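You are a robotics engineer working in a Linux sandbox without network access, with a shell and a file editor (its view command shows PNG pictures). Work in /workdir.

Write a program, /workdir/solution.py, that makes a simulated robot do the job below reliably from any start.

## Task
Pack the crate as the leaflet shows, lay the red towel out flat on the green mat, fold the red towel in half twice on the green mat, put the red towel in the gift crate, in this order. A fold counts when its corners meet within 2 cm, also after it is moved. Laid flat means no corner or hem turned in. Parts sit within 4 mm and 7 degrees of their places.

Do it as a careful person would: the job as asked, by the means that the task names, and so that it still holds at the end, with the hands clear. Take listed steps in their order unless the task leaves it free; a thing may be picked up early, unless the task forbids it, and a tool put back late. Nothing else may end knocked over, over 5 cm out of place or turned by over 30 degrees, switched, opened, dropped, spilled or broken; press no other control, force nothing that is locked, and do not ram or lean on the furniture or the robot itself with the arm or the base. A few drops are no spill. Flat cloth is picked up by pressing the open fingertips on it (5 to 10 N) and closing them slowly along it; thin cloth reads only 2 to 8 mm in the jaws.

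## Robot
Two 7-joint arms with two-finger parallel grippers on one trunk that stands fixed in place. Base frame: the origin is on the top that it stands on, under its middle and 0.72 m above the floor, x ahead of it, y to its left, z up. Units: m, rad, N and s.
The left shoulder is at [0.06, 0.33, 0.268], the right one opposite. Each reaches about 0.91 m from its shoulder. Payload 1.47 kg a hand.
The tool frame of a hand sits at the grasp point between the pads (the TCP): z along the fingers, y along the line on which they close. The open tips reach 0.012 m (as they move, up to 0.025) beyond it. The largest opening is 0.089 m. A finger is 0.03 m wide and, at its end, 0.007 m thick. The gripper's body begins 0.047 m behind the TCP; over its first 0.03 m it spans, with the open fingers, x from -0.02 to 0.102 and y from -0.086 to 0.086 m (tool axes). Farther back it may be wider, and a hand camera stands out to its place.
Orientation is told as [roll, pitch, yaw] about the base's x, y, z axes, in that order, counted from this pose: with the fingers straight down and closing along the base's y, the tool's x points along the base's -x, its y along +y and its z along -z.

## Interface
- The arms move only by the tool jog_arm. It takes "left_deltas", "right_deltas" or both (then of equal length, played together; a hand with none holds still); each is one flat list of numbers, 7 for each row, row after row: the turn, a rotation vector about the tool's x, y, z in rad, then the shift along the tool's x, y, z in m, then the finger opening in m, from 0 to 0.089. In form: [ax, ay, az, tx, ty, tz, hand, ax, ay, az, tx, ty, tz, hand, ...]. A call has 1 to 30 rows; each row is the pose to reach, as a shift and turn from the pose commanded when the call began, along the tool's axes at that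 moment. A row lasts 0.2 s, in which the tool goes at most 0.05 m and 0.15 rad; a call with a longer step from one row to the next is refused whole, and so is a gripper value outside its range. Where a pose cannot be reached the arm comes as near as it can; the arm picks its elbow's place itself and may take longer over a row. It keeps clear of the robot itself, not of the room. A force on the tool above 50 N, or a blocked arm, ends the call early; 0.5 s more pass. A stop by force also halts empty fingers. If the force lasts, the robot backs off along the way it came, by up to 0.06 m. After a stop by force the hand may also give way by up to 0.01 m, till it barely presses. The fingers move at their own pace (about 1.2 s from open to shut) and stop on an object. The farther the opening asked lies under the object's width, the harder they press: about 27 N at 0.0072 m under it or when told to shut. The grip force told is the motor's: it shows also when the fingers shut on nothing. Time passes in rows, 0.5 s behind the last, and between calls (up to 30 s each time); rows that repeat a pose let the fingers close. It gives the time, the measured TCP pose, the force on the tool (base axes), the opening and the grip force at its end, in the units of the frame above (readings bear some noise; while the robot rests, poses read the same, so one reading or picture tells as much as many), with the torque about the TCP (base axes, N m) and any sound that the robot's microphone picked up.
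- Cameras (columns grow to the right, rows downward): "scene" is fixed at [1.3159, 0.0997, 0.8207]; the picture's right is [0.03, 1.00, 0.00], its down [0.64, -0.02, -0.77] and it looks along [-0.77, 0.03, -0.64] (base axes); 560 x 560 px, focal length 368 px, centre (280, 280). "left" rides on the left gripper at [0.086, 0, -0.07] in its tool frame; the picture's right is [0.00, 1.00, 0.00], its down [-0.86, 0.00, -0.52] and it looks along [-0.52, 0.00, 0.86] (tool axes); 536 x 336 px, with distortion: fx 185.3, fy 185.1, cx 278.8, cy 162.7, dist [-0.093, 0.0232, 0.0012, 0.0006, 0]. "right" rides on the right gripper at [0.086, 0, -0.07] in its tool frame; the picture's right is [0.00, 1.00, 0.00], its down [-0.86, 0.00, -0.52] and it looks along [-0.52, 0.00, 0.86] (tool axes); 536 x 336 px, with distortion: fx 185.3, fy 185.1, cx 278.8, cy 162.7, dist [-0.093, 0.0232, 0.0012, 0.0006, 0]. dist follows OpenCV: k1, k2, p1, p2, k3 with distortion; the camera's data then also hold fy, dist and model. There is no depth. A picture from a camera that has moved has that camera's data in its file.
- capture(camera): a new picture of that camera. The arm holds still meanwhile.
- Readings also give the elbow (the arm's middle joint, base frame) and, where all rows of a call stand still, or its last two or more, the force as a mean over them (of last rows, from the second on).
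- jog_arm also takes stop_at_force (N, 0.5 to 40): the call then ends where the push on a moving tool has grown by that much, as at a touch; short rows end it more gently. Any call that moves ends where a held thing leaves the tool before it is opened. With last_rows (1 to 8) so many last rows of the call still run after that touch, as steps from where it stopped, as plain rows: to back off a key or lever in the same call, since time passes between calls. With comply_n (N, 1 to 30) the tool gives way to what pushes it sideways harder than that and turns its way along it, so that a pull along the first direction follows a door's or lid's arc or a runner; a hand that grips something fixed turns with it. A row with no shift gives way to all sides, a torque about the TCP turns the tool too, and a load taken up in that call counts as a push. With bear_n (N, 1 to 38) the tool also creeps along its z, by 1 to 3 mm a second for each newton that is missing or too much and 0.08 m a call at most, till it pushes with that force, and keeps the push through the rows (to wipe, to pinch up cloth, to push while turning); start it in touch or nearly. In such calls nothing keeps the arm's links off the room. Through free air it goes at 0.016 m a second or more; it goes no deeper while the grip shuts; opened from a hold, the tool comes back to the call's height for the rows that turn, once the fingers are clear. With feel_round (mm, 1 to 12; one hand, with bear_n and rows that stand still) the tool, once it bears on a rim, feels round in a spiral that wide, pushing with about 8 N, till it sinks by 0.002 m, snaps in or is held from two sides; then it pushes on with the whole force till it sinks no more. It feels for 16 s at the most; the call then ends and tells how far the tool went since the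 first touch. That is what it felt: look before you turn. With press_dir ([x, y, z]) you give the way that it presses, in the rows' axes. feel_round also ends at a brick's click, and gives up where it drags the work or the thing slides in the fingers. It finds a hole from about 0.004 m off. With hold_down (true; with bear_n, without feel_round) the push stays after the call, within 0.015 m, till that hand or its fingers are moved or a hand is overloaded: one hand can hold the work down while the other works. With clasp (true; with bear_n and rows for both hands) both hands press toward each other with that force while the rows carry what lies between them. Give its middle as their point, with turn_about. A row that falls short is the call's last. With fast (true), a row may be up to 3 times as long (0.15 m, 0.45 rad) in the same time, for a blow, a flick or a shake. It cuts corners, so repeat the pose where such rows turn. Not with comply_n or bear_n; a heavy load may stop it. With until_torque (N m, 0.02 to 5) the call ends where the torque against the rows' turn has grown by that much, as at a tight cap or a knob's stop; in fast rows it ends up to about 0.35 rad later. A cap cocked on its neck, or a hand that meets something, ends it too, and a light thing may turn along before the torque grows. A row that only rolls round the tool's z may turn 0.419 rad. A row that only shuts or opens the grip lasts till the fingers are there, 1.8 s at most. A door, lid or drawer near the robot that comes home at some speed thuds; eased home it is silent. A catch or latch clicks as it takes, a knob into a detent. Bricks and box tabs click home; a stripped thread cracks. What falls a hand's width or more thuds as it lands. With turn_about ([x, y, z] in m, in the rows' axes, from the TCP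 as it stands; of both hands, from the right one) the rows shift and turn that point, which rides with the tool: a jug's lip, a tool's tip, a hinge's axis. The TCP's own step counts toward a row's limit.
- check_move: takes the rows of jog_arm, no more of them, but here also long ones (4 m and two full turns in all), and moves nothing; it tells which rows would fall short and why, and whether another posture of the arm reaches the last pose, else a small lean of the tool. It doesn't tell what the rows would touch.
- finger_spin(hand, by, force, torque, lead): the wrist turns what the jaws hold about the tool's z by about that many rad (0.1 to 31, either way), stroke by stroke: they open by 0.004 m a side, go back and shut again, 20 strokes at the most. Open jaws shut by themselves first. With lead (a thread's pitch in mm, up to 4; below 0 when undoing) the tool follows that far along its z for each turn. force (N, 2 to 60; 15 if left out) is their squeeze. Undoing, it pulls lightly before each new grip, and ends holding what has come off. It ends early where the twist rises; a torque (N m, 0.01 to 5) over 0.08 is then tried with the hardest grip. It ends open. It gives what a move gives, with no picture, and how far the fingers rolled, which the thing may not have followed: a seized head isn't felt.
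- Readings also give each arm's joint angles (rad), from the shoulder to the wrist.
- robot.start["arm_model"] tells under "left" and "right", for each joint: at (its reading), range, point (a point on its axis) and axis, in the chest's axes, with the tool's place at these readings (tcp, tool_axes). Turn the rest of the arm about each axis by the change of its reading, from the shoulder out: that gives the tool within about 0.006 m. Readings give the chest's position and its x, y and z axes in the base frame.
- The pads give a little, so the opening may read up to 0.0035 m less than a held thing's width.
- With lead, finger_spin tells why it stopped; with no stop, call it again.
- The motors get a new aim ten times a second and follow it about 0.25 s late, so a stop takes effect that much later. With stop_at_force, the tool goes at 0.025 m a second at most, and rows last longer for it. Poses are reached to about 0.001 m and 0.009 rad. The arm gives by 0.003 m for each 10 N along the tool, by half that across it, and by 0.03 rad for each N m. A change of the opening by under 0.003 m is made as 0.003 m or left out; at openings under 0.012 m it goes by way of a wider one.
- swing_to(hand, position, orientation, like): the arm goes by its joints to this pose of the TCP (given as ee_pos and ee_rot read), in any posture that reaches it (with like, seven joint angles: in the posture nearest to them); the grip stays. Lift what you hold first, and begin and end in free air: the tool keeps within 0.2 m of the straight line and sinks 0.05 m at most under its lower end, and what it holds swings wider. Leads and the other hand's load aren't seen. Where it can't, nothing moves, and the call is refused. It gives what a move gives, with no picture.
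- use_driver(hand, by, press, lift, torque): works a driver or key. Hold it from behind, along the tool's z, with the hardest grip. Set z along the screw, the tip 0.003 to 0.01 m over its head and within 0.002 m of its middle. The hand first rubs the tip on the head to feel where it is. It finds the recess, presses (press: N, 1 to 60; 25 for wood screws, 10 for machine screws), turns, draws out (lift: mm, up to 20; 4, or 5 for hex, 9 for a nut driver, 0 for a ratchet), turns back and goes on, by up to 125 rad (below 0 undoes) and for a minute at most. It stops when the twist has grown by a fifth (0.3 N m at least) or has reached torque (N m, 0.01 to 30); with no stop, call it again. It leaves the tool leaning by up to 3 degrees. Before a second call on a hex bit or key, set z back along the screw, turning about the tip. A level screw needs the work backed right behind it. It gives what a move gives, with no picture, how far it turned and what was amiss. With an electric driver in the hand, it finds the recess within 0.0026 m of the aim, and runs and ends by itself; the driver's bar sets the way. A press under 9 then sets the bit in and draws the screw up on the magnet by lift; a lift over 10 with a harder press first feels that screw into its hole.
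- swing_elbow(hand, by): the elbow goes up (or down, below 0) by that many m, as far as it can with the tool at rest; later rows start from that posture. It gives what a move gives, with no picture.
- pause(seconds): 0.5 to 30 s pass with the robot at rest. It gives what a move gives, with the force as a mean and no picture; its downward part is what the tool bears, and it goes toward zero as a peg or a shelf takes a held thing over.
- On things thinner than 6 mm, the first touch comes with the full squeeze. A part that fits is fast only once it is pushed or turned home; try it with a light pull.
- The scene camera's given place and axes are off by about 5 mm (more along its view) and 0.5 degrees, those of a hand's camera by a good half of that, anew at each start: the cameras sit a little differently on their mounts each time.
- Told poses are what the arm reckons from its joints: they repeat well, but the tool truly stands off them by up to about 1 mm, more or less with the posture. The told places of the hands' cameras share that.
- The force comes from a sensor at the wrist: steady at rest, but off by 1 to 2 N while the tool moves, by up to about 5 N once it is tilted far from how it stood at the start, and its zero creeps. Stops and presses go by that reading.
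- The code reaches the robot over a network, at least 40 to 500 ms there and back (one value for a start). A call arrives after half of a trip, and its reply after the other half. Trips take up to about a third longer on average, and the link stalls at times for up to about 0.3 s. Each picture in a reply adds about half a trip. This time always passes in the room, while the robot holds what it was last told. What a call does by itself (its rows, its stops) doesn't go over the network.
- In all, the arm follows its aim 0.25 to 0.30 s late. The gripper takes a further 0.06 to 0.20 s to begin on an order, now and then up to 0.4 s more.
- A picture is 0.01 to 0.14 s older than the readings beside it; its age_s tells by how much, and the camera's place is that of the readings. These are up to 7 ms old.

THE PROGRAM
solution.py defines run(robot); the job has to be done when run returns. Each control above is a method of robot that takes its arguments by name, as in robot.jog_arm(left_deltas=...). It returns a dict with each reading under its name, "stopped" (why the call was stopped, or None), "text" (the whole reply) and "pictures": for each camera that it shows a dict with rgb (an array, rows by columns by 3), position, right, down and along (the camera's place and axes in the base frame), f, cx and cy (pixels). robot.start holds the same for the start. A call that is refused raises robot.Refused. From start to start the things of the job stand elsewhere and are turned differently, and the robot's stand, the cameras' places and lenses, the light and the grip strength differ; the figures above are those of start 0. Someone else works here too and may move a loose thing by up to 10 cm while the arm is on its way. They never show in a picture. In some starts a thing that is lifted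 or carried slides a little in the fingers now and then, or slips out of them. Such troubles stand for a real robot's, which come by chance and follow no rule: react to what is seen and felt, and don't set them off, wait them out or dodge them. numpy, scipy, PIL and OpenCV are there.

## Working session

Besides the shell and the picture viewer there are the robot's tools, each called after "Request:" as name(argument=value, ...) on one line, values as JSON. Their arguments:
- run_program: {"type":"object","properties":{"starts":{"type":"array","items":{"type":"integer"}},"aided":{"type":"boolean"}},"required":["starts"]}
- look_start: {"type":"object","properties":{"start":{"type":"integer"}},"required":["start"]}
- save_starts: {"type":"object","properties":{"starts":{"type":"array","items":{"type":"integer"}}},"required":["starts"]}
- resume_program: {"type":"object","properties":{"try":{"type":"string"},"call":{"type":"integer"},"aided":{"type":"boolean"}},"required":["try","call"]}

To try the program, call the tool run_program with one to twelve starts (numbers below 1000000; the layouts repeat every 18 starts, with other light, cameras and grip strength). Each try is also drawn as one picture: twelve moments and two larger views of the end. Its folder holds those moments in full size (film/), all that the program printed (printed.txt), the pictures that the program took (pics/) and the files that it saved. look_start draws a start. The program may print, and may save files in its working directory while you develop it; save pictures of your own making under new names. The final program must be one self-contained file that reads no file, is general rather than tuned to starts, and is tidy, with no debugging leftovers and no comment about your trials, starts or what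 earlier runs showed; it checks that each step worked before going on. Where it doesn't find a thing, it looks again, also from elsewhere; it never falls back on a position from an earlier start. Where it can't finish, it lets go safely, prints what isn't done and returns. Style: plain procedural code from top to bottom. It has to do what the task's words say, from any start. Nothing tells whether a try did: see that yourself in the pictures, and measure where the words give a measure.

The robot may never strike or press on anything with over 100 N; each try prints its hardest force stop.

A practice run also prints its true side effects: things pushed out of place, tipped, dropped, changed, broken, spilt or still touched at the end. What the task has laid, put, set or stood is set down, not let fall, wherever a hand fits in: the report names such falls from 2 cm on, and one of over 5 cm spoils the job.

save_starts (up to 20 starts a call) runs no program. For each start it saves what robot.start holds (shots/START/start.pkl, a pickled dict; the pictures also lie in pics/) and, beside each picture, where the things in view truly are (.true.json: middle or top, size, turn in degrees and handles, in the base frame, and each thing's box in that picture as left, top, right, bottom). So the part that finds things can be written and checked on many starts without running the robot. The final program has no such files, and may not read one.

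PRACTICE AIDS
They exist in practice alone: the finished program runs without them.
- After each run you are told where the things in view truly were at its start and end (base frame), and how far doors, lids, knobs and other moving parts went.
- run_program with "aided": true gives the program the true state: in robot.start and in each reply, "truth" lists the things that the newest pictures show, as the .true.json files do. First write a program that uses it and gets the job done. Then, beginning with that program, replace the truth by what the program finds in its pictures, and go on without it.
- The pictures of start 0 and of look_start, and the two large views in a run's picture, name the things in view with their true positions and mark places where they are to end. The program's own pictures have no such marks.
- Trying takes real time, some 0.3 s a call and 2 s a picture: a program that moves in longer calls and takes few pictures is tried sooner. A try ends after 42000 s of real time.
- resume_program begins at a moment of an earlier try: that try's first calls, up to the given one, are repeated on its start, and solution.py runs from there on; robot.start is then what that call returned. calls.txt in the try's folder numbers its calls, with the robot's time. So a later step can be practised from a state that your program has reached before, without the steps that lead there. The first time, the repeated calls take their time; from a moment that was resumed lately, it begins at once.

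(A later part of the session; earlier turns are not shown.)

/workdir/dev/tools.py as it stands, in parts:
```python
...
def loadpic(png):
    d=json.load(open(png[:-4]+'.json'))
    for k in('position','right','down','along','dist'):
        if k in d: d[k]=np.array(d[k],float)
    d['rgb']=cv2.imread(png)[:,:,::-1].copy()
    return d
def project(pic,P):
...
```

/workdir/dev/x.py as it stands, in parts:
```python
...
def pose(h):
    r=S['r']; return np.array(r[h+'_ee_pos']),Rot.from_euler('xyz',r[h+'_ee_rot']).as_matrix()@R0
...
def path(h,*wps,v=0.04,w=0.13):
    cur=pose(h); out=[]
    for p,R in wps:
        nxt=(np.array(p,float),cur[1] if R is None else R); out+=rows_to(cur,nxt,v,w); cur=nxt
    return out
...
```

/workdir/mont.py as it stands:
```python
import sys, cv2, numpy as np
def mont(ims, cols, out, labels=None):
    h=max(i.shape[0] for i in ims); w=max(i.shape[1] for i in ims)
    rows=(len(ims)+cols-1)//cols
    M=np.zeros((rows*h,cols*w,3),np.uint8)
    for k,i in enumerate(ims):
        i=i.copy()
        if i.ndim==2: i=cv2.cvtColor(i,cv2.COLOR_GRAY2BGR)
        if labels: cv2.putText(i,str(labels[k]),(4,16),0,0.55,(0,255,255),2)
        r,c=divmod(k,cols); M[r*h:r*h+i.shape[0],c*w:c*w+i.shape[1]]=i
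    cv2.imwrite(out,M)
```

Request:
run_program(starts=[0,1,2,3], aided=true)

```text
start 0: the program ran to its end; ended at 55 s after 25 calls; force stops 0; side effects: none; picture: runs/013_start0/film.png
truly, at the start (base frame, m): long divider middle [0.544, 0.057, 0.031], turned -135.0 degrees; short divider middle [0.47, 0.067, 0.031], turned -135.0 degrees; short divider middle [0.428, 0.11, 0.031], turned -135.0 degrees; greeting board middle [0.527, 0.166, 0.049], turned 135.0 degrees; tea tin middle [0.68, 0.007, 0.035], turned -120.0 degrees; candle tin middle [0.754, 0.131, 0.031], turned 161.0 degrees; cocoa tin middle [0.668, 0.228, 0.033], turned 122.0 degrees; red towel middle [0.336, 0.376, 0.029], its own corners [[0.353, 0.35, 0.004], [0.265, 0.429, 0.004], [0.355, 0.317, 0.061], [0.426, 0.28, 0.004]], 21% lying open; green mat top [0.29, 0.368, 0.003], turned 135.0 degrees; gift crate top [0.064, 0.686, 0.005], turned 135.0 degrees; gift crate leaflet middle [0.383, -0.143, 0.133], turned 133.0 degrees
truly, at the end (base frame, m): long divider middle [0.544, 0.057, 0.031], turned -135.0 degrees; short divider middle [0.47, 0.067, 0.031], turned -135.0 degrees; short divider middle [0.428, 0.11, 0.031], turned -135.0 degrees; greeting board middle [0.527, 0.166, 0.049], turned 135.0 degrees; tea tin middle [0.68, 0.007, 0.035], turned -120.0 degrees; candle tin middle [0.754, 0.131, 0.031], turned 161.0 degrees; cocoa tin middle [0.668, 0.228, 0.033], turned 122.0 degrees; red towel middle [0.336, 0.376, 0.029], its own corners [[0.353, 0.35, 0.004], [0.265, 0.429, 0.004], [0.355, 0.317, 0.061], [0.426, 0.28, 0.004]], 21% lying open; gift crate top [0.064, 0.686, 0.005], turned 135.0 degrees; gift crate leaflet middle [0.383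, -0.143, 0.133], turned 133.0 degrees
posture [-2.1171 -0.6583 -0.0014  2.9043  0.452   0.8626 -1.6241] 0.0
swing t=5.6 left p=[-0.0298, 0.5926, 0.1442] rot=[-0.004, 0.348, -2.354] q=[-2.056, -0.663, -0.065, 2.913, 0.403, 0.84, -1.585] None
t=7.7 (1.1) left p=[-0.0558, 0.5655, 0.0709] rot=[0.009, 0.265, -2.361] F=[0.2, 0.1, 0.1] w=0.0888 g=0.0 q=[-2.047, -0.436, -0.14, 2.991, 0.382, 0.576, -1.716] 
posture [-1.5836 -0.7427  0.0011  3.0144 -0.2829  0.7004  0.9751] 0.0002
swing t=12.5 left p=[0.0288, 0.6013, 0.1298] rot=[-0.002, 0.262, -0.787] q=[-1.58, -0.74, -0.003, 3.014, -0.29, 0.7, 0.981] None
t=14.7 (1.0) left p=[-0.0077, 0.6147, 0.1099] rot=[0.004, -0.001, -0.787] F=[0.0, -0.2, 0.1] w=0.0888 g=0.0 q=[-1.552, -0.435, -0.278, 2.819, -0.164, 0.75, 0.672] 
posture [-1.4802 -0.1226  0.      2.4093 -0.2433  1.139   2.5809] 0.0
swing t=18.5 left p=[0.0443, 0.6653, 0.1448] rot=[0.005, 0.349, 0.786] q=[-1.477, -0.127, -0.002, 2.414, -0.248, 1.136, 2.587] None
t=20.6 (1.0) left p=[0.0145, 0.6372, 0.0806] rot=[-0.004, 0.262, 0.787] F=[0.0, 0.0, 0.0] w=0.0888 g=0.0 q=[-1.524, -0.129, -0.087, 2.637, -0.271, 0.834, 2.52] 
posture [-1.9369 -0.0371  0.      2.3078  0.1504  1.1957 -2.8002] 0.0
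swing t=28.3 left p=[-0.037, 0.6661, 0.1452] rot=[-0.002, 0.351, 2.354] q=[-1.62, -0.037, -0.318, 2.306, 0.141, 1.196, -2.794] None
posture [-0.2369 -0.6242 -0.      2.3875  0.0002  1.3783  0.5485] 0.0001
swing t=33.8 left p=[0.3502, 0.3998, 0.2994] rot=[-0.003, -0.001, -2.356] q=[-0.241, -0.621, 0.005, 2.388, 0.002, 1.379, 0.548] None
posture [ 0.6651  0.1128 -0.0006  2.1289 -0.4457  0.9065  1.7288] 0.0
swing t=36.4 left p=[0.4811, 0.0805, 0.1647] rot=[0.0, 0.351, -2.355] q=[0.651, 0.115, 0.016, 2.128, -0.45, 0.908, 1.735] None
t=39.1 (1.7) left p=[0.5119, 0.0695, 0.1166] rot=[-0.002, 0.173, -2.355] F=[-0.2, 0.1, 0.1] w=0.0888 g=0.1 q=[0.562, 0.286, 0.017, 2.028, -0.243, 0.808, 1.532] 
posture [ 0.4489 -0.0486 -0.0003  2.4753  0.295   0.3995 -0.5907] 0.0
swing t=43.1 left p=[0.4808, 0.1186, 0.1451] rot=[-0.001, 0.351, 2.356] q=[0.421, -0.051, 0.03, 2.478, 0.3, 0.396, -0.593] None
posture [ 0.2506  0.3465  0.0008  1.7733  0.3184  1.2219 -2.2446] 0.0004
swing t=46.8 left p=[0.5402, 0.1401, 0.165] rot=[0.0, 0.345, 0.785] q=[0.244, 0.344, 0.01, 1.777, 0.312, 1.216, -2.241] None
posture [ 0.6527  0.7855 -0.0002  1.0615 -0.1852  1.5916  2.5964] 0.0
swing t=54.7 left p=[0.5613, 0.0039, 0.1653] rot=[-0.003, 0.351, -1.224] q=[0.661, 0.787, -0.016, 1.058, -0.175, 1.595, 2.59] None

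start 1: the program crashed; ended at 37 s after 16 calls; force stops 0; side effects: none; picture: runs/013_start1/film.png
truly, at the start (base frame, m): long divider middle [0.544, 0.057, 0.031], turned -135.0 degrees; short divider middle [0.47, 0.067, 0.031], turned -135.0 degrees; short divider middle [0.428, 0.11, 0.031], turned -135.0 degrees; greeting board middle [0.527, 0.166, 0.049], turned 135.0 degrees; tea tin middle [0.587, 0.246, 0.035], turned -74.0 degrees; candle tin middle [0.721, 0.116, 0.031], turned 111.0 degrees; cocoa tin middle [0.589, -0.099, 0.033], turned 148.0 degrees; red towel middle [0.315, 0.428, 0.024], its own corners [[0.346, 0.415, 0.004], [0.229, 0.489, 0.004], [0.356, 0.358, 0.047], [0.421, 0.341, 0.004]], 22% lying open; green mat top [0.29, 0.368, 0.003], turned 135.0 degrees; gift crate top [0.064, 0.686, 0.005], turned 135.0 degrees; gift crate leaflet middle [0.364, -0.171, 0.133], turned 135.0 degrees
truly, at the end (base frame, m): long divider middle [0.544, 0.057, 0.031], turned -135.0 degrees; short divider middle [0.47, 0.067, 0.031], turned -135.0 degrees; short divider middle [0.428, 0.11, 0.031], turned -135.0 degrees; greeting board middle [0.527, 0.166, 0.049], turned 135.0 degrees; tea tin middle [0.587, 0.246, 0.035], turned -74.0 degrees; candle tin middle [0.721, 0.116, 0.031], turned 111.0 degrees; cocoa tin middle [0.589, -0.099, 0.033], turned 148.0 degrees; red towel middle [0.315, 0.428, 0.024], its own corners [[0.346, 0.415, 0.004], [0.229, 0.489, 0.004], [0.356, 0.358, 0.047], [0.421, 0.341, 0.004]], 22% lying open; green mat top [0.29, 0.368, 0.003], turned 135.0 degrees; gift crate top [0.064, 0.686, 0.005], turned 135.0 degrees; gift crate leaflet middle [0.364, -0.171, 0.133], turned 135.0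 degrees
17 -1.624 ] 0.0
swing t=5.5 left p=[-0.0294, 0.5925, 0.1447] rot=[0.0, 0.349, -2.358] q=[-2.056, -0.661, -0.066, 2.908, 0.401, 0.846, -1.588] None
t=8.0 (1.4) left p=[-0.0565, 0.5658, 0.0699] rot=[0.002, 0.258, -2.353] F=[0.2, 0.4, -0.1] w=0.0888 g=0.1 q=[-2.047, -0.436, -0.131, 2.997, 0.382, 0.56, -1.702] 
posture [-1.5832 -0.7416  0.0011  3.0147 -0.2837  0.6991  0.9762] 0.0002
swing t=13.1 left p=[0.0286, 0.6009, 0.1306] rot=[0.002, 0.264, -0.787] q=[-1.58, -0.747, -0.005, 3.016, -0.288, 0.7, 0.977] None
t=15.6 (1.1) left p=[-0.0076, 0.6154, 0.1092] rot=[0.0, -0.004, -0.786] F=[-0.3, -0.1, 0.0] w=0.0888 g=0.1 q=[-1.553, -0.429, -0.272, 2.815, -0.162, 0.75, 0.675] 
posture [-1.4803 -0.1219  0.      2.4094 -0.2435  1.1383  2.581 ] 0.0
swing t=19.7 left p=[0.044, 0.666, 0.1452] rot=[0.001, 0.347, 0.785] q=[-1.475, -0.124, -0.005, 2.41, -0.244, 1.138, 2.581] None
t=22.1 (1.0) left p=[0.0145, 0.6363, 0.0807] rot=[-0.002, 0.264, 0.785] F=[-0.2, 0.2, -0.1] w=0.0888 g=0.0 q=[-1.522, -0.133, -0.087, 2.639, -0.276, 0.836, 2.524] 
posture [-1.937  -0.0371  0.      2.3085  0.1503  1.1948 -2.8005] 0.0
swing t=30.1 left p=[-0.0371, 0.6656, 0.1444] rot=[0.002, 0.346, 2.356] q=[-1.593, -0.04, -0.34, 2.311, 0.134, 1.19, -2.787] None
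posture [-0.2366 -0.6238  0.      2.3879  0.0001  1.3774  0.5488] 0.0001
swing t=35.9 left p=[0.3497, 0.3999, 0.3001] rot=[-0.002, -0.002, -2.356] q=[-0.241, -0.623, 0.003, 2.388, 0.002, 1.379, 0.548] None
posture [ 0.6649  0.1136 -0.0006  2.1286 -0.446   0.9059  1.7289] 0.0
Traceback (most recent call last):
  File "solution.py", line 14, in run
    view(h,K+0.03*V+0.26*UP,-135,20,True)
    ~~~~^^^^^^^^^^^^^^^^^^^^^^^^^^^^^^^^^
  File "/workdir/dev/x.py", line 105, in view
    if swing_: sw(h,p,R)
               ~~^^^^^^^
  File "/workdir/dev/x.py", line 86, in sw
    swing(h,p,R,q)
    ~~~~~^^^^^^^^^
  File "/workdir/dev/x.py", line 55, in swing
    r=S['robot'].swing_to(hand=h,position=[float(x) for x in p],orientation=[float(x) for x in Rot.from_matrix(R@R0).as_euler('xyz')],**kw); S['r']=r
Refused: it found no way there; nothing moved

start 2: the program crashed; ended at 29 s after 16 calls; force stops 0; side effects: none; picture: runs/013_start2/film.png
truly, at the start (base frame, m): long divider middle [0.544, 0.056, 0.031], turned -135.0 degrees; short divider middle [0.47, 0.067, 0.031], turned -135.0 degrees; short divider middle [0.428, 0.11, 0.031], turned -135.0 degrees; greeting board middle [0.527, 0.166, 0.049], turned 135.0 degrees; tea tin middle [0.655, 0.223, 0.035], turned 138.0 degrees; candle tin middle [0.712, 0.157, 0.031], turned -137.0 degrees; cocoa tin middle [0.63, -0.013, 0.033], turned -48.0 degrees; red towel middle [0.321, 0.337, 0.024], its own corners [[0.337, 0.36, 0.01], [0.214, 0.341, 0.004], [0.396, 0.326, 0.04], [0.473, 0.302, 0.004]], 24% lying open; green mat top [0.29, 0.368, 0.003], turned 135.0 degrees; gift crate top [0.064, 0.686, 0.005], turned 135.0 degrees; gift crate leaflet middle [0.38, -0.133, 0.133], turned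 132.0 degrees
truly, at the end (base frame, m): long divider middle [0.544, 0.056, 0.031], turned -135.0 degrees; short divider middle [0.47, 0.067, 0.031], turned -135.0 degrees; short divider middle [0.428, 0.11, 0.031], turned -135.0 degrees; greeting board middle [0.527, 0.166, 0.049], turned 135.0 degrees; tea tin middle [0.655, 0.223, 0.035], turned 138.0 degrees; candle tin middle [0.712, 0.157, 0.031], turned -137.0 degrees; cocoa tin middle [0.63, -0.013, 0.033], turned -48.0 degrees; red towel middle [0.321, 0.337, 0.024], its own corners [[0.337, 0.36, 0.01], [0.214, 0.341, 0.004], [0.396, 0.326, 0.04], [0.473, 0.302, 0.004]], 24% lying open; gift crate top [0.064, 0.686, 0.005], turned 135.0 degrees; gift crate leaflet middle [0.38, -0.133, 0.133], turned 132.0 degrees
.4519  0.8622 -1.6246] 0.0
swing t=5.4 left p=[-0.0296, 0.5924, 0.145] rot=[0.0, 0.345, -2.356] q=[-2.058, -0.661, -0.065, 2.908, 0.4, 0.848, -1.583] None
t=6.8 (0.8) left p=[-0.0555, 0.566, 0.0697] rot=[0.0, 0.27, -2.358] F=[-0.3, 0.9, -0.1] w=0.0887 g=0.0 q=[-2.039, -0.436, -0.145, 3.0, 0.396, 0.559, -1.721] 
posture [-1.584  -0.7419  0.0011  3.0143 -0.2833  0.6997  0.975 ] 0.0002
swing t=10.9 left p=[0.0286, 0.6012, 0.1302] rot=[-0.003, 0.264, -0.789] q=[-1.58, -0.74, -0.002, 3.012, -0.29, 0.702, 0.979] None
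t=12.4 (0.8) left p=[-0.0073, 0.6151, 0.1097] rot=[0.004, -0.005, -0.782] F=[0.2, 0.2, 0.2] w=0.0887 g=0.1 q=[-1.55, -0.429, -0.276, 2.815, -0.161, 0.75, 0.674] 
posture [-1.4804 -0.1219  0.      2.4089 -0.2435  1.1388  2.5807] 0.0
swing t=15.6 left p=[0.044, 0.6665, 0.145] rot=[-0.002, 0.346, 0.789] q=[-1.484, -0.122, 0.002, 2.409, -0.241, 1.136, 2.58] None
t=16.9 (0.6) left p=[0.0142, 0.6355, 0.0805] rot=[0.0, 0.267, 0.784] F=[0.9, -0.8, 0.3] w=0.0887 g=0.1 q=[-1.529, -0.133, -0.079, 2.642, -0.279, 0.836, 2.527] 
posture [-1.9371 -0.0365  0.      2.3073  0.1502  1.1956 -2.8005] 0.0
swing t=23.9 left p=[-0.0368, 0.6657, 0.1451] rot=[0.004, 0.351, 2.357] q=[-1.616, -0.037, -0.318, 2.306, 0.136, 1.197, -2.789] None
posture [-0.2371 -0.6245  0.      2.3879  0.      1.3783  0.5482] 0.0001
swing t=28.7 left p=[0.3501, 0.3995, 0.3] rot=[-0.002, -0.002, -2.358] q=[-0.243, -0.621, 0.005, 2.386, 0.002, 1.381, 0.545] None
posture [ 0.6652  0.1125 -0.0006  2.1295 -0.4458  0.9062  1.7289] 0.0
Traceback (most recent call last):
  File "solution.py", line 14, in run
    view(h,K+0.03*V+0.26*UP,-135,20,True)
    ~~~~^^^^^^^^^^^^^^^^^^^^^^^^^^^^^^^^^
  File "/workdir/dev/x.py", line 105, in view
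    if swing_: sw(h,p,R)
               ~~^^^^^^^
  File "/workdir/dev/x.py", line 86, in sw
    swing(h,p,R,q)
    ~~~~~^^^^^^^^^
  File "/workdir/dev/x.py", line 55, in swing
    r=S['robot'].swing_to(hand=h,position=[float(x) for x in p],orientation=[float(x) for x in Rot.from_matrix(R@R0).as_euler('xyz')],**kw); S['r']=r
Refused: it found no way there; nothing moved

start 3: the program crashed; ended at 28 s after 16 calls; force stops 0; side effects: none; picture: runs/013_start3/film.png
truly, at the start (base frame, m): long divider middle [0.544, 0.057, 0.031], turned -135.0 degrees; short divider middle [0.47, 0.067, 0.031], turned -135.0 degrees; short divider middle [0.428, 0.11, 0.031], turned -135.0 degrees; greeting board middle [0.527, 0.166, 0.049], turned 135.0 degrees; tea tin middle [0.704, 0.18, 0.035], turned 71.0 degrees; candle tin middle [0.596, 0.281, 0.031], turned -21.0 degrees; cocoa tin middle [0.632, 0.0, 0.033], turned 160.0 degrees; red towel middle [0.345, 0.393, 0.025], its own corners [[0.368, 0.409, 0.005], [0.255, 0.412, 0.004], [0.386, 0.334, 0.051], [0.486, 0.324, 0.004]], 22% lying open; green mat top [0.29, 0.368, 0.003], turned 135.0 degrees; gift crate top [0.064, 0.686, 0.005], turned 135.0 degrees; gift crate leaflet middle [0.363, -0.118, 0.133], turned 138.0 degrees
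truly, at the end (base frame, m): long divider middle [0.544, 0.057, 0.031], turned -135.0 degrees; short divider middle [0.47, 0.067, 0.031], turned -135.0 degrees; short divider middle [0.428, 0.11, 0.031], turned -135.0 degrees; greeting board middle [0.527, 0.166, 0.049], turned 135.0 degrees; tea tin middle [0.704, 0.18, 0.035], turned 71.0 degrees; candle tin middle [0.596, 0.281, 0.031], turned -21.0 degrees; cocoa tin middle [0.632, 0.0, 0.033], turned 160.0 degrees; red towel middle [0.345, 0.393, 0.025], its own corners [[0.368, 0.409, 0.005], [0.255, 0.412, 0.004], [0.386, 0.334, 0.051], [0.486, 0.324, 0.004]], 22% lying open; green mat top [0.29, 0.368, 0.003], turned 135.0 degrees; gift crate top [0.064, 0.686, 0.005], turned 135.0 degrees; gift crate leaflet middle [0.363, -0.118, 0.133], turned 138.0 degrees
22  0.8616 -1.6243] 0.0
swing t=5.6 left p=[-0.0296, 0.5926, 0.1449] rot=[0.004, 0.351, -2.358] q=[-2.053, -0.656, -0.073, 2.906, 0.4, 0.848, -1.588] None
t=7.0 (0.9) left p=[-0.0561, 0.565, 0.0701] rot=[-0.005, 0.259, -2.358] F=[-0.6, 0.2, 0.2] w=0.0888 g=0.0 q=[-2.047, -0.445, -0.131, 3.005, 0.377, 0.557, -1.703] 
posture [-1.584  -0.7412  0.0011  3.0142 -0.2834  0.699   0.9751] 0.0002
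swing t=10.9 left p=[0.0283, 0.6011, 0.1301] rot=[0.0, 0.258, -0.787] q=[-1.578, -0.738, -0.007, 3.012, -0.288, 0.702, 0.976] None
t=12.2 (0.7) left p=[-0.0072, 0.6152, 0.1096] rot=[0.0, -0.002, -0.782] F=[0.1, 0.2, 0.0] w=0.0888 g=0.0 q=[-1.552, -0.433, -0.272, 2.817, -0.164, 0.75, 0.681] 
posture [-1.4804 -0.122   0.      2.4091 -0.2436  1.1385  2.5807] 0.0
swing t=15.2 left p=[0.0438, 0.6655, 0.1445] rot=[-0.002, 0.351, 0.782] q=[-1.468, -0.12, -0.012, 2.409, -0.244, 1.14, 2.58] None
t=16.3 (0.6) left p=[0.0145, 0.637, 0.0813] rot=[0.002, 0.258, 0.791] F=[0.3, 0.6, 0.0] w=0.0888 g=0.1 q=[-1.517, -0.134, -0.094, 2.641, -0.276, 0.831, 2.529] 
posture [-1.9368 -0.0366  0.      2.3078  0.1503  1.1952 -2.8004] 0.0
swing t=23.1 left p=[-0.0359, 0.6659, 0.145] rot=[0.0, 0.349, 2.358] q=[-1.614, -0.04, -0.319, 2.309, 0.138, 1.194, -2.787] None
posture [-0.2374 -0.624  -0.      2.3879  0.0001  1.3776  0.5479] 0.0001
swing t=27.8 left p=[0.3501, 0.4, 0.2998] rot=[0.003, 0.002, -2.358] q=[-0.237, -0.627, -0.002, 2.391, 0.002, 1.375, 0.545] None
posture [ 0.6647  0.113  -0.0006  2.1291 -0.446   0.9059  1.7286] 0.0
Traceback (most recent call last):
  File "solution.py", line 14, in run
    view(h,K+0.03*V+0.26*UP,-135,20,True)
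    ~~~~^^^^^^^^^^^^^^^^^^^^^^^^^^^^^^^^^
  File "/workdir/dev/x.py", line 105, in view
    if swing_: sw(h,p,R)
               ~~^^^^^^^
  File "/workdir/dev/x.py", line 86, in sw
    swing(h,p,R,q)
    ~~~~~^^^^^^^^^
  File "/workdir/dev/x.py", line 55, in swing
    r=S['robot'].swing_to(hand=h,position=[float(x) for x in p],orientation=[float(x) for x in Rot.from_matrix(R@R0).as_euler('xyz')],**kw); S['r']=r
Refused: it found no way there; nothing moved
```

```bash
cd /workdir && python - <<'EOF'
import cv2,glob
from mont import mont
ims=[];lab=[]
for s in range(4):
    f=sorted(glob.glob(f'runs/013_start{s}/pics/*left.png'))[1:8]
    for k in (0,3,4):
        ims.append(cv2.imread(f[k])); lab.append(f'{s} '+f[k][-12:-4])
mont(ims,3,'viz/a.png',lab)
f=sorted(glob.glob(f'runs/013_start0/pics/*left.png'))
mont([cv2.imread(x) for x in f[1:]],3,'viz/b.png',[x[-12:-4] for x in f[1:]])
EOF
```

```text
(no output)
```

View /workdir/viz/a.png

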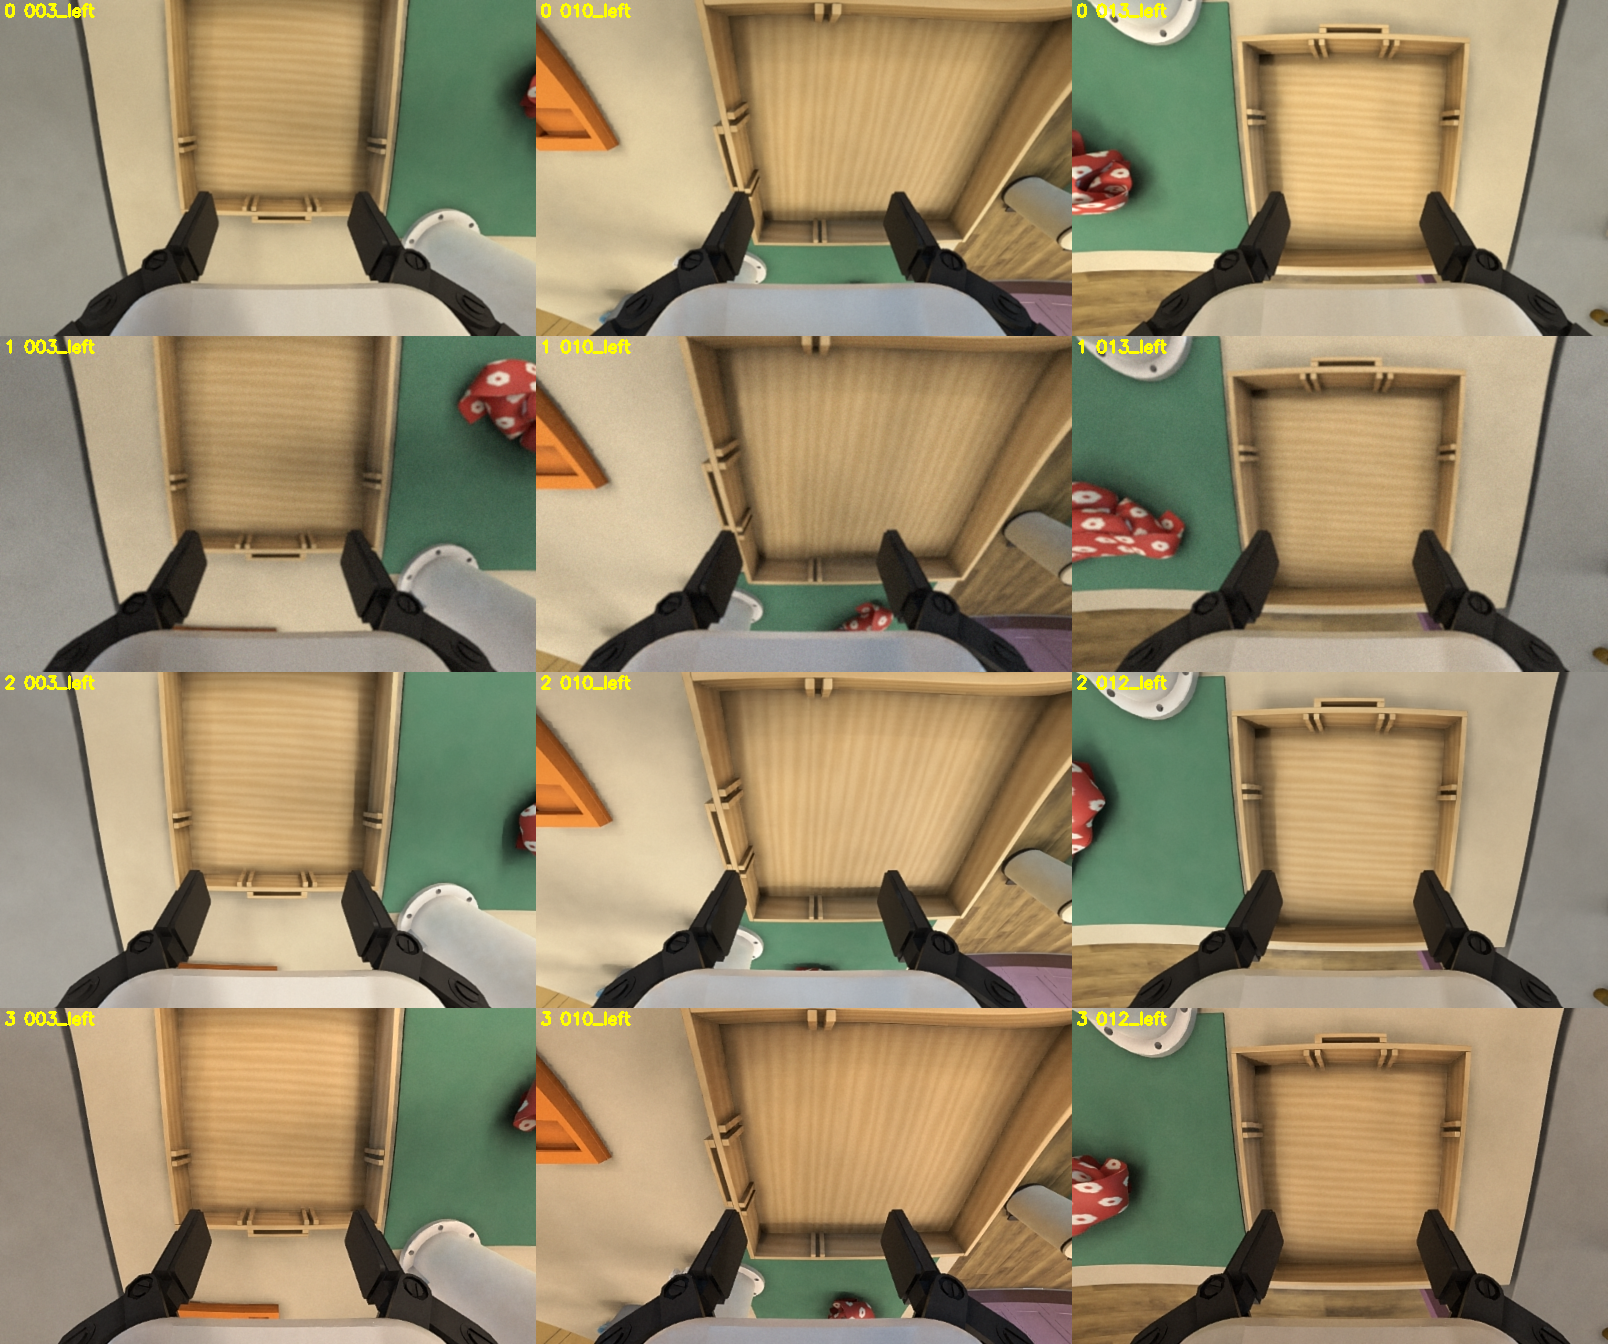

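View /workdir/viz/b.png

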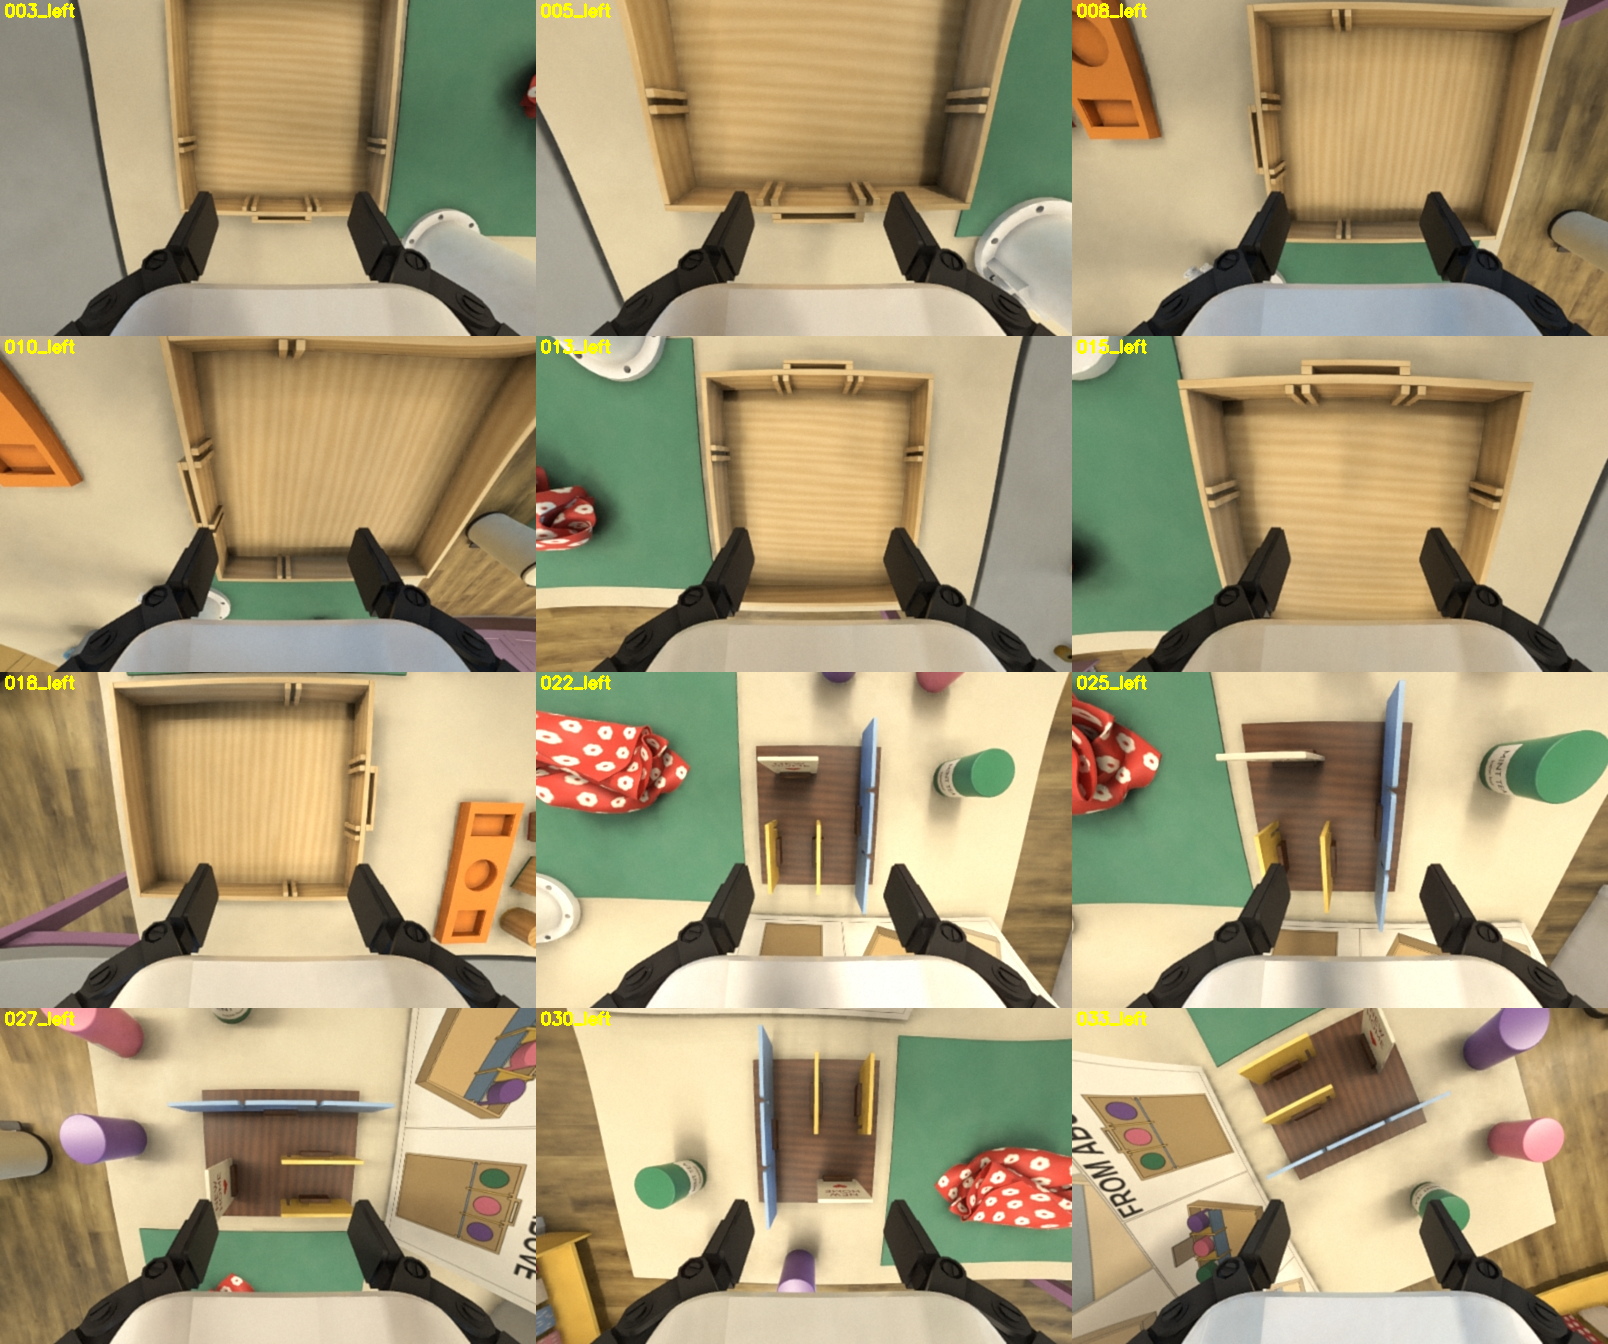

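```bash
cd /workdir && cat > dev/fit.py <<'EOF'
import numpy as np, cv2, glob, sys
sys.path.insert(0,'/workdir')
from dev.tools import *
from scipy.optimize import least_squares
from scipy.ndimage import gaussian_filter1d
np.set_printoptions(precision=4,suppress=True,linewidth=170)
def turn(v): return cv2.Rodrigues(np.asarray(v,float))[0]
def fixed(pic,cal):
    A=np.stack([pic['right'],pic['down'],pic['along']],1)
    B=A@turn(cal[3:6]); q=dict(pic); q['position']=pic['position']+A@cal[:3]
    q['right'],q['down'],q['along']=B.T; return q
def sample(img,uv):
    uv=np.nan_to_num(uv,nan=-99).astype(np.float32); sh=uv.shape[:-1]
    uv=uv.reshape(sh[0],-1,2)
    return cv2.remap(img,uv[...,0],uv[...,1],cv2.INTER_CUBIC,borderMode=cv2.BORDER_REPLICATE).reshape(sh+img.shape[2:])
def hand_mask(pic):
    v=cv2.GaussianBlur(pic['rgb'],(0,0),1).max(2)
    m=(v<70).astype(np.uint8); m[:180]=0; m[278:]=1
    return cv2.dilate(m,np.ones((9,9),np.uint8))
def find_edges(pic,P,D,N,L,reach):
    "P points, D along, N outward normal (toward darker), L half length"
    uv=project(pic,P); d=project(pic,P+1e-3*D)-uv; o=project(pic,P+1e-3*N)-uv
    n=np.stack([-d[:,1],d[:,0]],1); n/=np.linalg.norm(n,axis=1,keepdims=True); n*=np.sign((n*o).sum(1))[:,None]
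    s=np.arange(-reach-1,reach+1.01,0.25); t=np.linspace(-1,1,5)
    q=uv[:,None,None]+s[None,:,None,None]*n[:,None,None]+t[None,None,:,None]*(d*L[:,None]*1e3)[:,None,None]
    if 'lum' not in pic: 
        f=pic['rgb'].astype(np.float32); pic['lum']=np.log(f[...,0]+10); pic['hand']=hand_mask(pic)
    prof=sample(pic['lum'],q).mean(2)
    g=-gaussian_filter1d(prof,2,axis=1,order=1)*4
    k=np.argmax(g[:,4:-4],1)+4; i=np.arange(len(P))
    a,b,c=g[i,k-1],g[i,k],g[i,k+1]
    off=s[k]+0.25*np.clip(0.5*(a-c)/np.minimum(a-2*b+c,-1e-6),-1,1)
    h,w=pic['lum'].shape
    ok=(b>=a)&(b>=c)&(b>0.02)&(uv[:,0]>4)&(uv[:,0]<w-5)&(uv[:,1]>4)&(uv[:,1]<h-5)
    u=np.nan_to_num(uv).astype(int); ok&=pic['hand'][u[:,1].clip(0,h-1),u[:,0].clip(0,w-1)]==0
    return ok,uv+off[:,None]*n,n,b
G0=dict(H=.0355,a=.118,t=.0055,vb=-.135,vf=.135,vg=-.055,g=.0058,rw=.0055,rd=.0055,ug=.039,pw=.029,pg=.0055,pt=.005,Hr=.0355,Hp=.0355)
def crate_edges(G):
    E=[]
    def seg(p,q,z,n,k,tag):
        p=np.array(p+(z,)); q=np.array(q+(z,)); d=q-p; l=np.linalg.norm(d)
        for j in range(k): E.append((p+d*(j+.5)/k,d/l,np.array(n+(0,),float),0.35*l/k,tag))
    H,a,t,vb,vf,vg,g,rw,rd,ug,pw,pg,pt,Hr,Hp=[G[k] for k in G0]
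    for s in(-1,1):
        seg((s*a,vb+.005),(s*a,vg-.012),H,(-s,0),4,0); seg((s*a,vg+.012),(s*a,vf-.005),H,(-s,0),10,0)
        seg((s*(a+t),vb),(s*(a+t),vf),H,(s,0),14,1)
        seg((s*(a-.005),vb),(s*(ug+.012),vb),H,(0,1),4,0); seg((s*(a-.005),vb-t),(s*(pw+.008),vb-t),H,(0,-1),5,1)
        for e in(-1,1):
            seg((s*a,vg+e*g/2),(s*(a-rd),vg+e*g/2),Hr,(0,-e),1,2); seg((s*a,vg+e*(g/2+rw)),(s*(a-rd),vg+e*(g/2+rw)),Hr,(0,e),1,3)
            seg((s*(a-rd),vg+e*g/2),(s*(a-rd),vg+e*(g/2+rw)),Hr,(-s,0),1,4)
            seg((s*ug+e*g/2,vb),(s*ug+e*g/2,vb+rd),Hr,(-e,0),1,2); seg((s*ug+e*(g/2+rw),vb),(s*ug+e*(g/2+rw),vb+rd),Hr,(e,0),1,3)
            seg((s*ug+e*g/2,vb+rd),(s*ug+e*(g/2+rw),vb+rd),Hr,(0,1),1,4)
        seg((s*pw,vb-t),(s*pw,vb-t-pg),Hp,(-s,0),1,5)
        seg((s*(pw+pt),vb-t),(s*(pw+pt),vb-t-pg-pt),Hp,(s,0),1,6)
    seg((-ug+.012,vb),(ug-.012,vb),H,(0,1),4,0); seg((-a+.005,vf),(a-.005,vf),H,(0,-1),14,0); seg((-a,vf+t),(a,vf+t),H,(0,1),14,1)
    seg((-pw,vb-t),(pw,vb-t),H,(0,-1),4,5); seg((-pw,vb-t-pg),(pw,vb-t-pg),Hp,(0,1),4,5); seg((-pw,vb-t-pg-pt),(pw,vb-t-pg-pt),Hp,(0,-1),4,6)
    return [np.array(x) for x in zip(*E)]
def placed(pose,P,vec=False):
    return P@turn([0,0,pose[2]]).T+(0 if vec else np.array([pose[0],pose[1],0]))
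def draw(pic,P,q,ok,sc=3):
    im=cv2.resize(pic['rgb'][:,:,::-1],None,fx=sc,fy=sc,interpolation=cv2.INTER_CUBIC); uv=project(pic,P)
    for a,b,o in zip(uv,q,ok):
        if not np.isfinite(a).all() or abs(a).max()>2000: continue
        cv2.circle(im,tuple(np.round((a+.5)*sc-.5).astype(int).tolist()),1,(255,0,0),-1)
        if o: cv2.circle(im,tuple(np.round((b+.5)*sc-.5).astype(int).tolist()),1,(0,0,255),-1)
    return im
if __name__=='__main__':
    starts=[0,1,2,3]
    pics=[[loadpic(f) for f in sorted(glob.glob(f'runs/013_start{s}/pics/*left.png'))[1:8]] for s in starts]
    keys=list(G0); x=np.r_[[G0[k] for k in keys],0.032,0.654,-np.pi/4+0*np.pi,np.zeros(6*len(starts))]
    x[len(keys)+2]=-np.pi/4   # crate x = -U , y = V
    n=len(keys)
    for it,reach in enumerate([5,4,3,2,2,1.5,1.5,1.5]):
        P,D,N,L,T=crate_edges(dict(zip(keys,x[:n]))); pose=x[n:n+3]; meas=[]
        for si,ps in enumerate(pics):
            for pic in ps:
                if 'lum' not in pic: pic['lum']=np.log(pic['rgb'][...,0].astype(np.float32)+10); pic['hand']=hand_mask(pic)
                ok,q,nn,b=find_edges(fixed(pic,x[n+3+6*si:][:6]),placed(pose,P),placed(pose,D,1),placed(pose,N,1),L,reach)
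                if it<2: ok&=(T==0)|(T==5)
                meas.append((si,pic,ok,q,nn,np.minimum(b/0.08,1)))
        def res(y,parts=False):
            P=placed(y[n:n+3],crate_edges(dict(zip(keys,y[:n])))[0]); r=[]
            for si,pic,ok,q,nn,w in meas: r.append(((project(fixed(pic,y[n+3+6*si:][:6]),P[ok])-q[ok])*nn[ok]).sum(1)*(1 if parts else w[ok]))
            if parts: return r
            r.append((y[:n]-[G0[k] for k in keys])*(3e4 if it<2 else 100)); r.append((y[n+3:].reshape(-1,6)/([.003]*3+[.005]*3)).ravel()*.3)
            return np.concatenate(r)
        sol=least_squares(res,x,loss='soft_l1',f_scale=0.3,x_scale=1e-3,max_nfev=8); x=sol.x
        print(it,np.median(abs(sol.fun)),len(sol.fun))
    print({k:round(v*1e3,2) for k,v in zip(keys,x[:n])}); print(x[n:n+3]); print(x[n+3:].reshape(-1,6)*1e3)
    print([round(float(np.median(abs(r))),2) for r in res(x,True)])
    np.save('dev/crate_fit.npy',x)
    P=placed(x[n:n+3],crate_edges(dict(zip(keys,x[:n])))[0])
    mont([draw(fixed(meas[k][1],x[n+3+6*meas[k][0]:][:6]),P,meas[k][3],meas[k][2])[:750,250:1450] for k in (1,5)],1,'viz/a.png')
EOF
python dev/fit.py
```

```text
0 0.44668353135613487 1058
1 0.33229601638933315 1289
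2 0.2818564079053696 2674
3 0.2602651281332982 2698
4 0.2520933587861348 2686
5 0.2521069693217404 2674
6 0.25166810468984013 2674
7 0.25223792526158295 2674
{'H': np.float64(41.38), 'a': np.float64(117.61), 't': np.float64(5.85), 'vb': np.float64(-134.29), 'vf': np.float64(134.9), 'vg': np.float64(-55.61), 'g': np.float64(4.84), 'rw': np.float64(6.13), 'rd': np.float64(5.83), 'ug': np.float64(38.87), 'pw': np.float64(28.4), 'pg': np.float64(5.3), 'pt': np.float64(3.73), 'Hr': np.float64(41.04), 'Hp': np.float64(41.23)}
[ 0.0352  0.6572 -0.7846]
[[-3.366   1.7759 -5.0697 -1.1555  4.5775 -4.2616]
 [ 3.6763  1.1619 -0.723  -1.0201  3.2824  2.3675]
 [ 1.9861 -1.5926 -3.178   3.9754  0.9727 -3.6062]
 [ 1.1497 -2.9721  0.2468  1.9732 -0.6885 -0.512 ]]
[0.15, 0.55, 0.37, 0.22, 0.21, 0.22, 0.33, 0.21, 0.33, 0.29, 0.27, 0.21, 0.32, 0.23, 0.28, 0.34, 0.25, 0.14, 0.28, 0.17, 0.39, 0.25, 0.35, 0.26, 0.3, 0.14, 0.25, 0.39]
```

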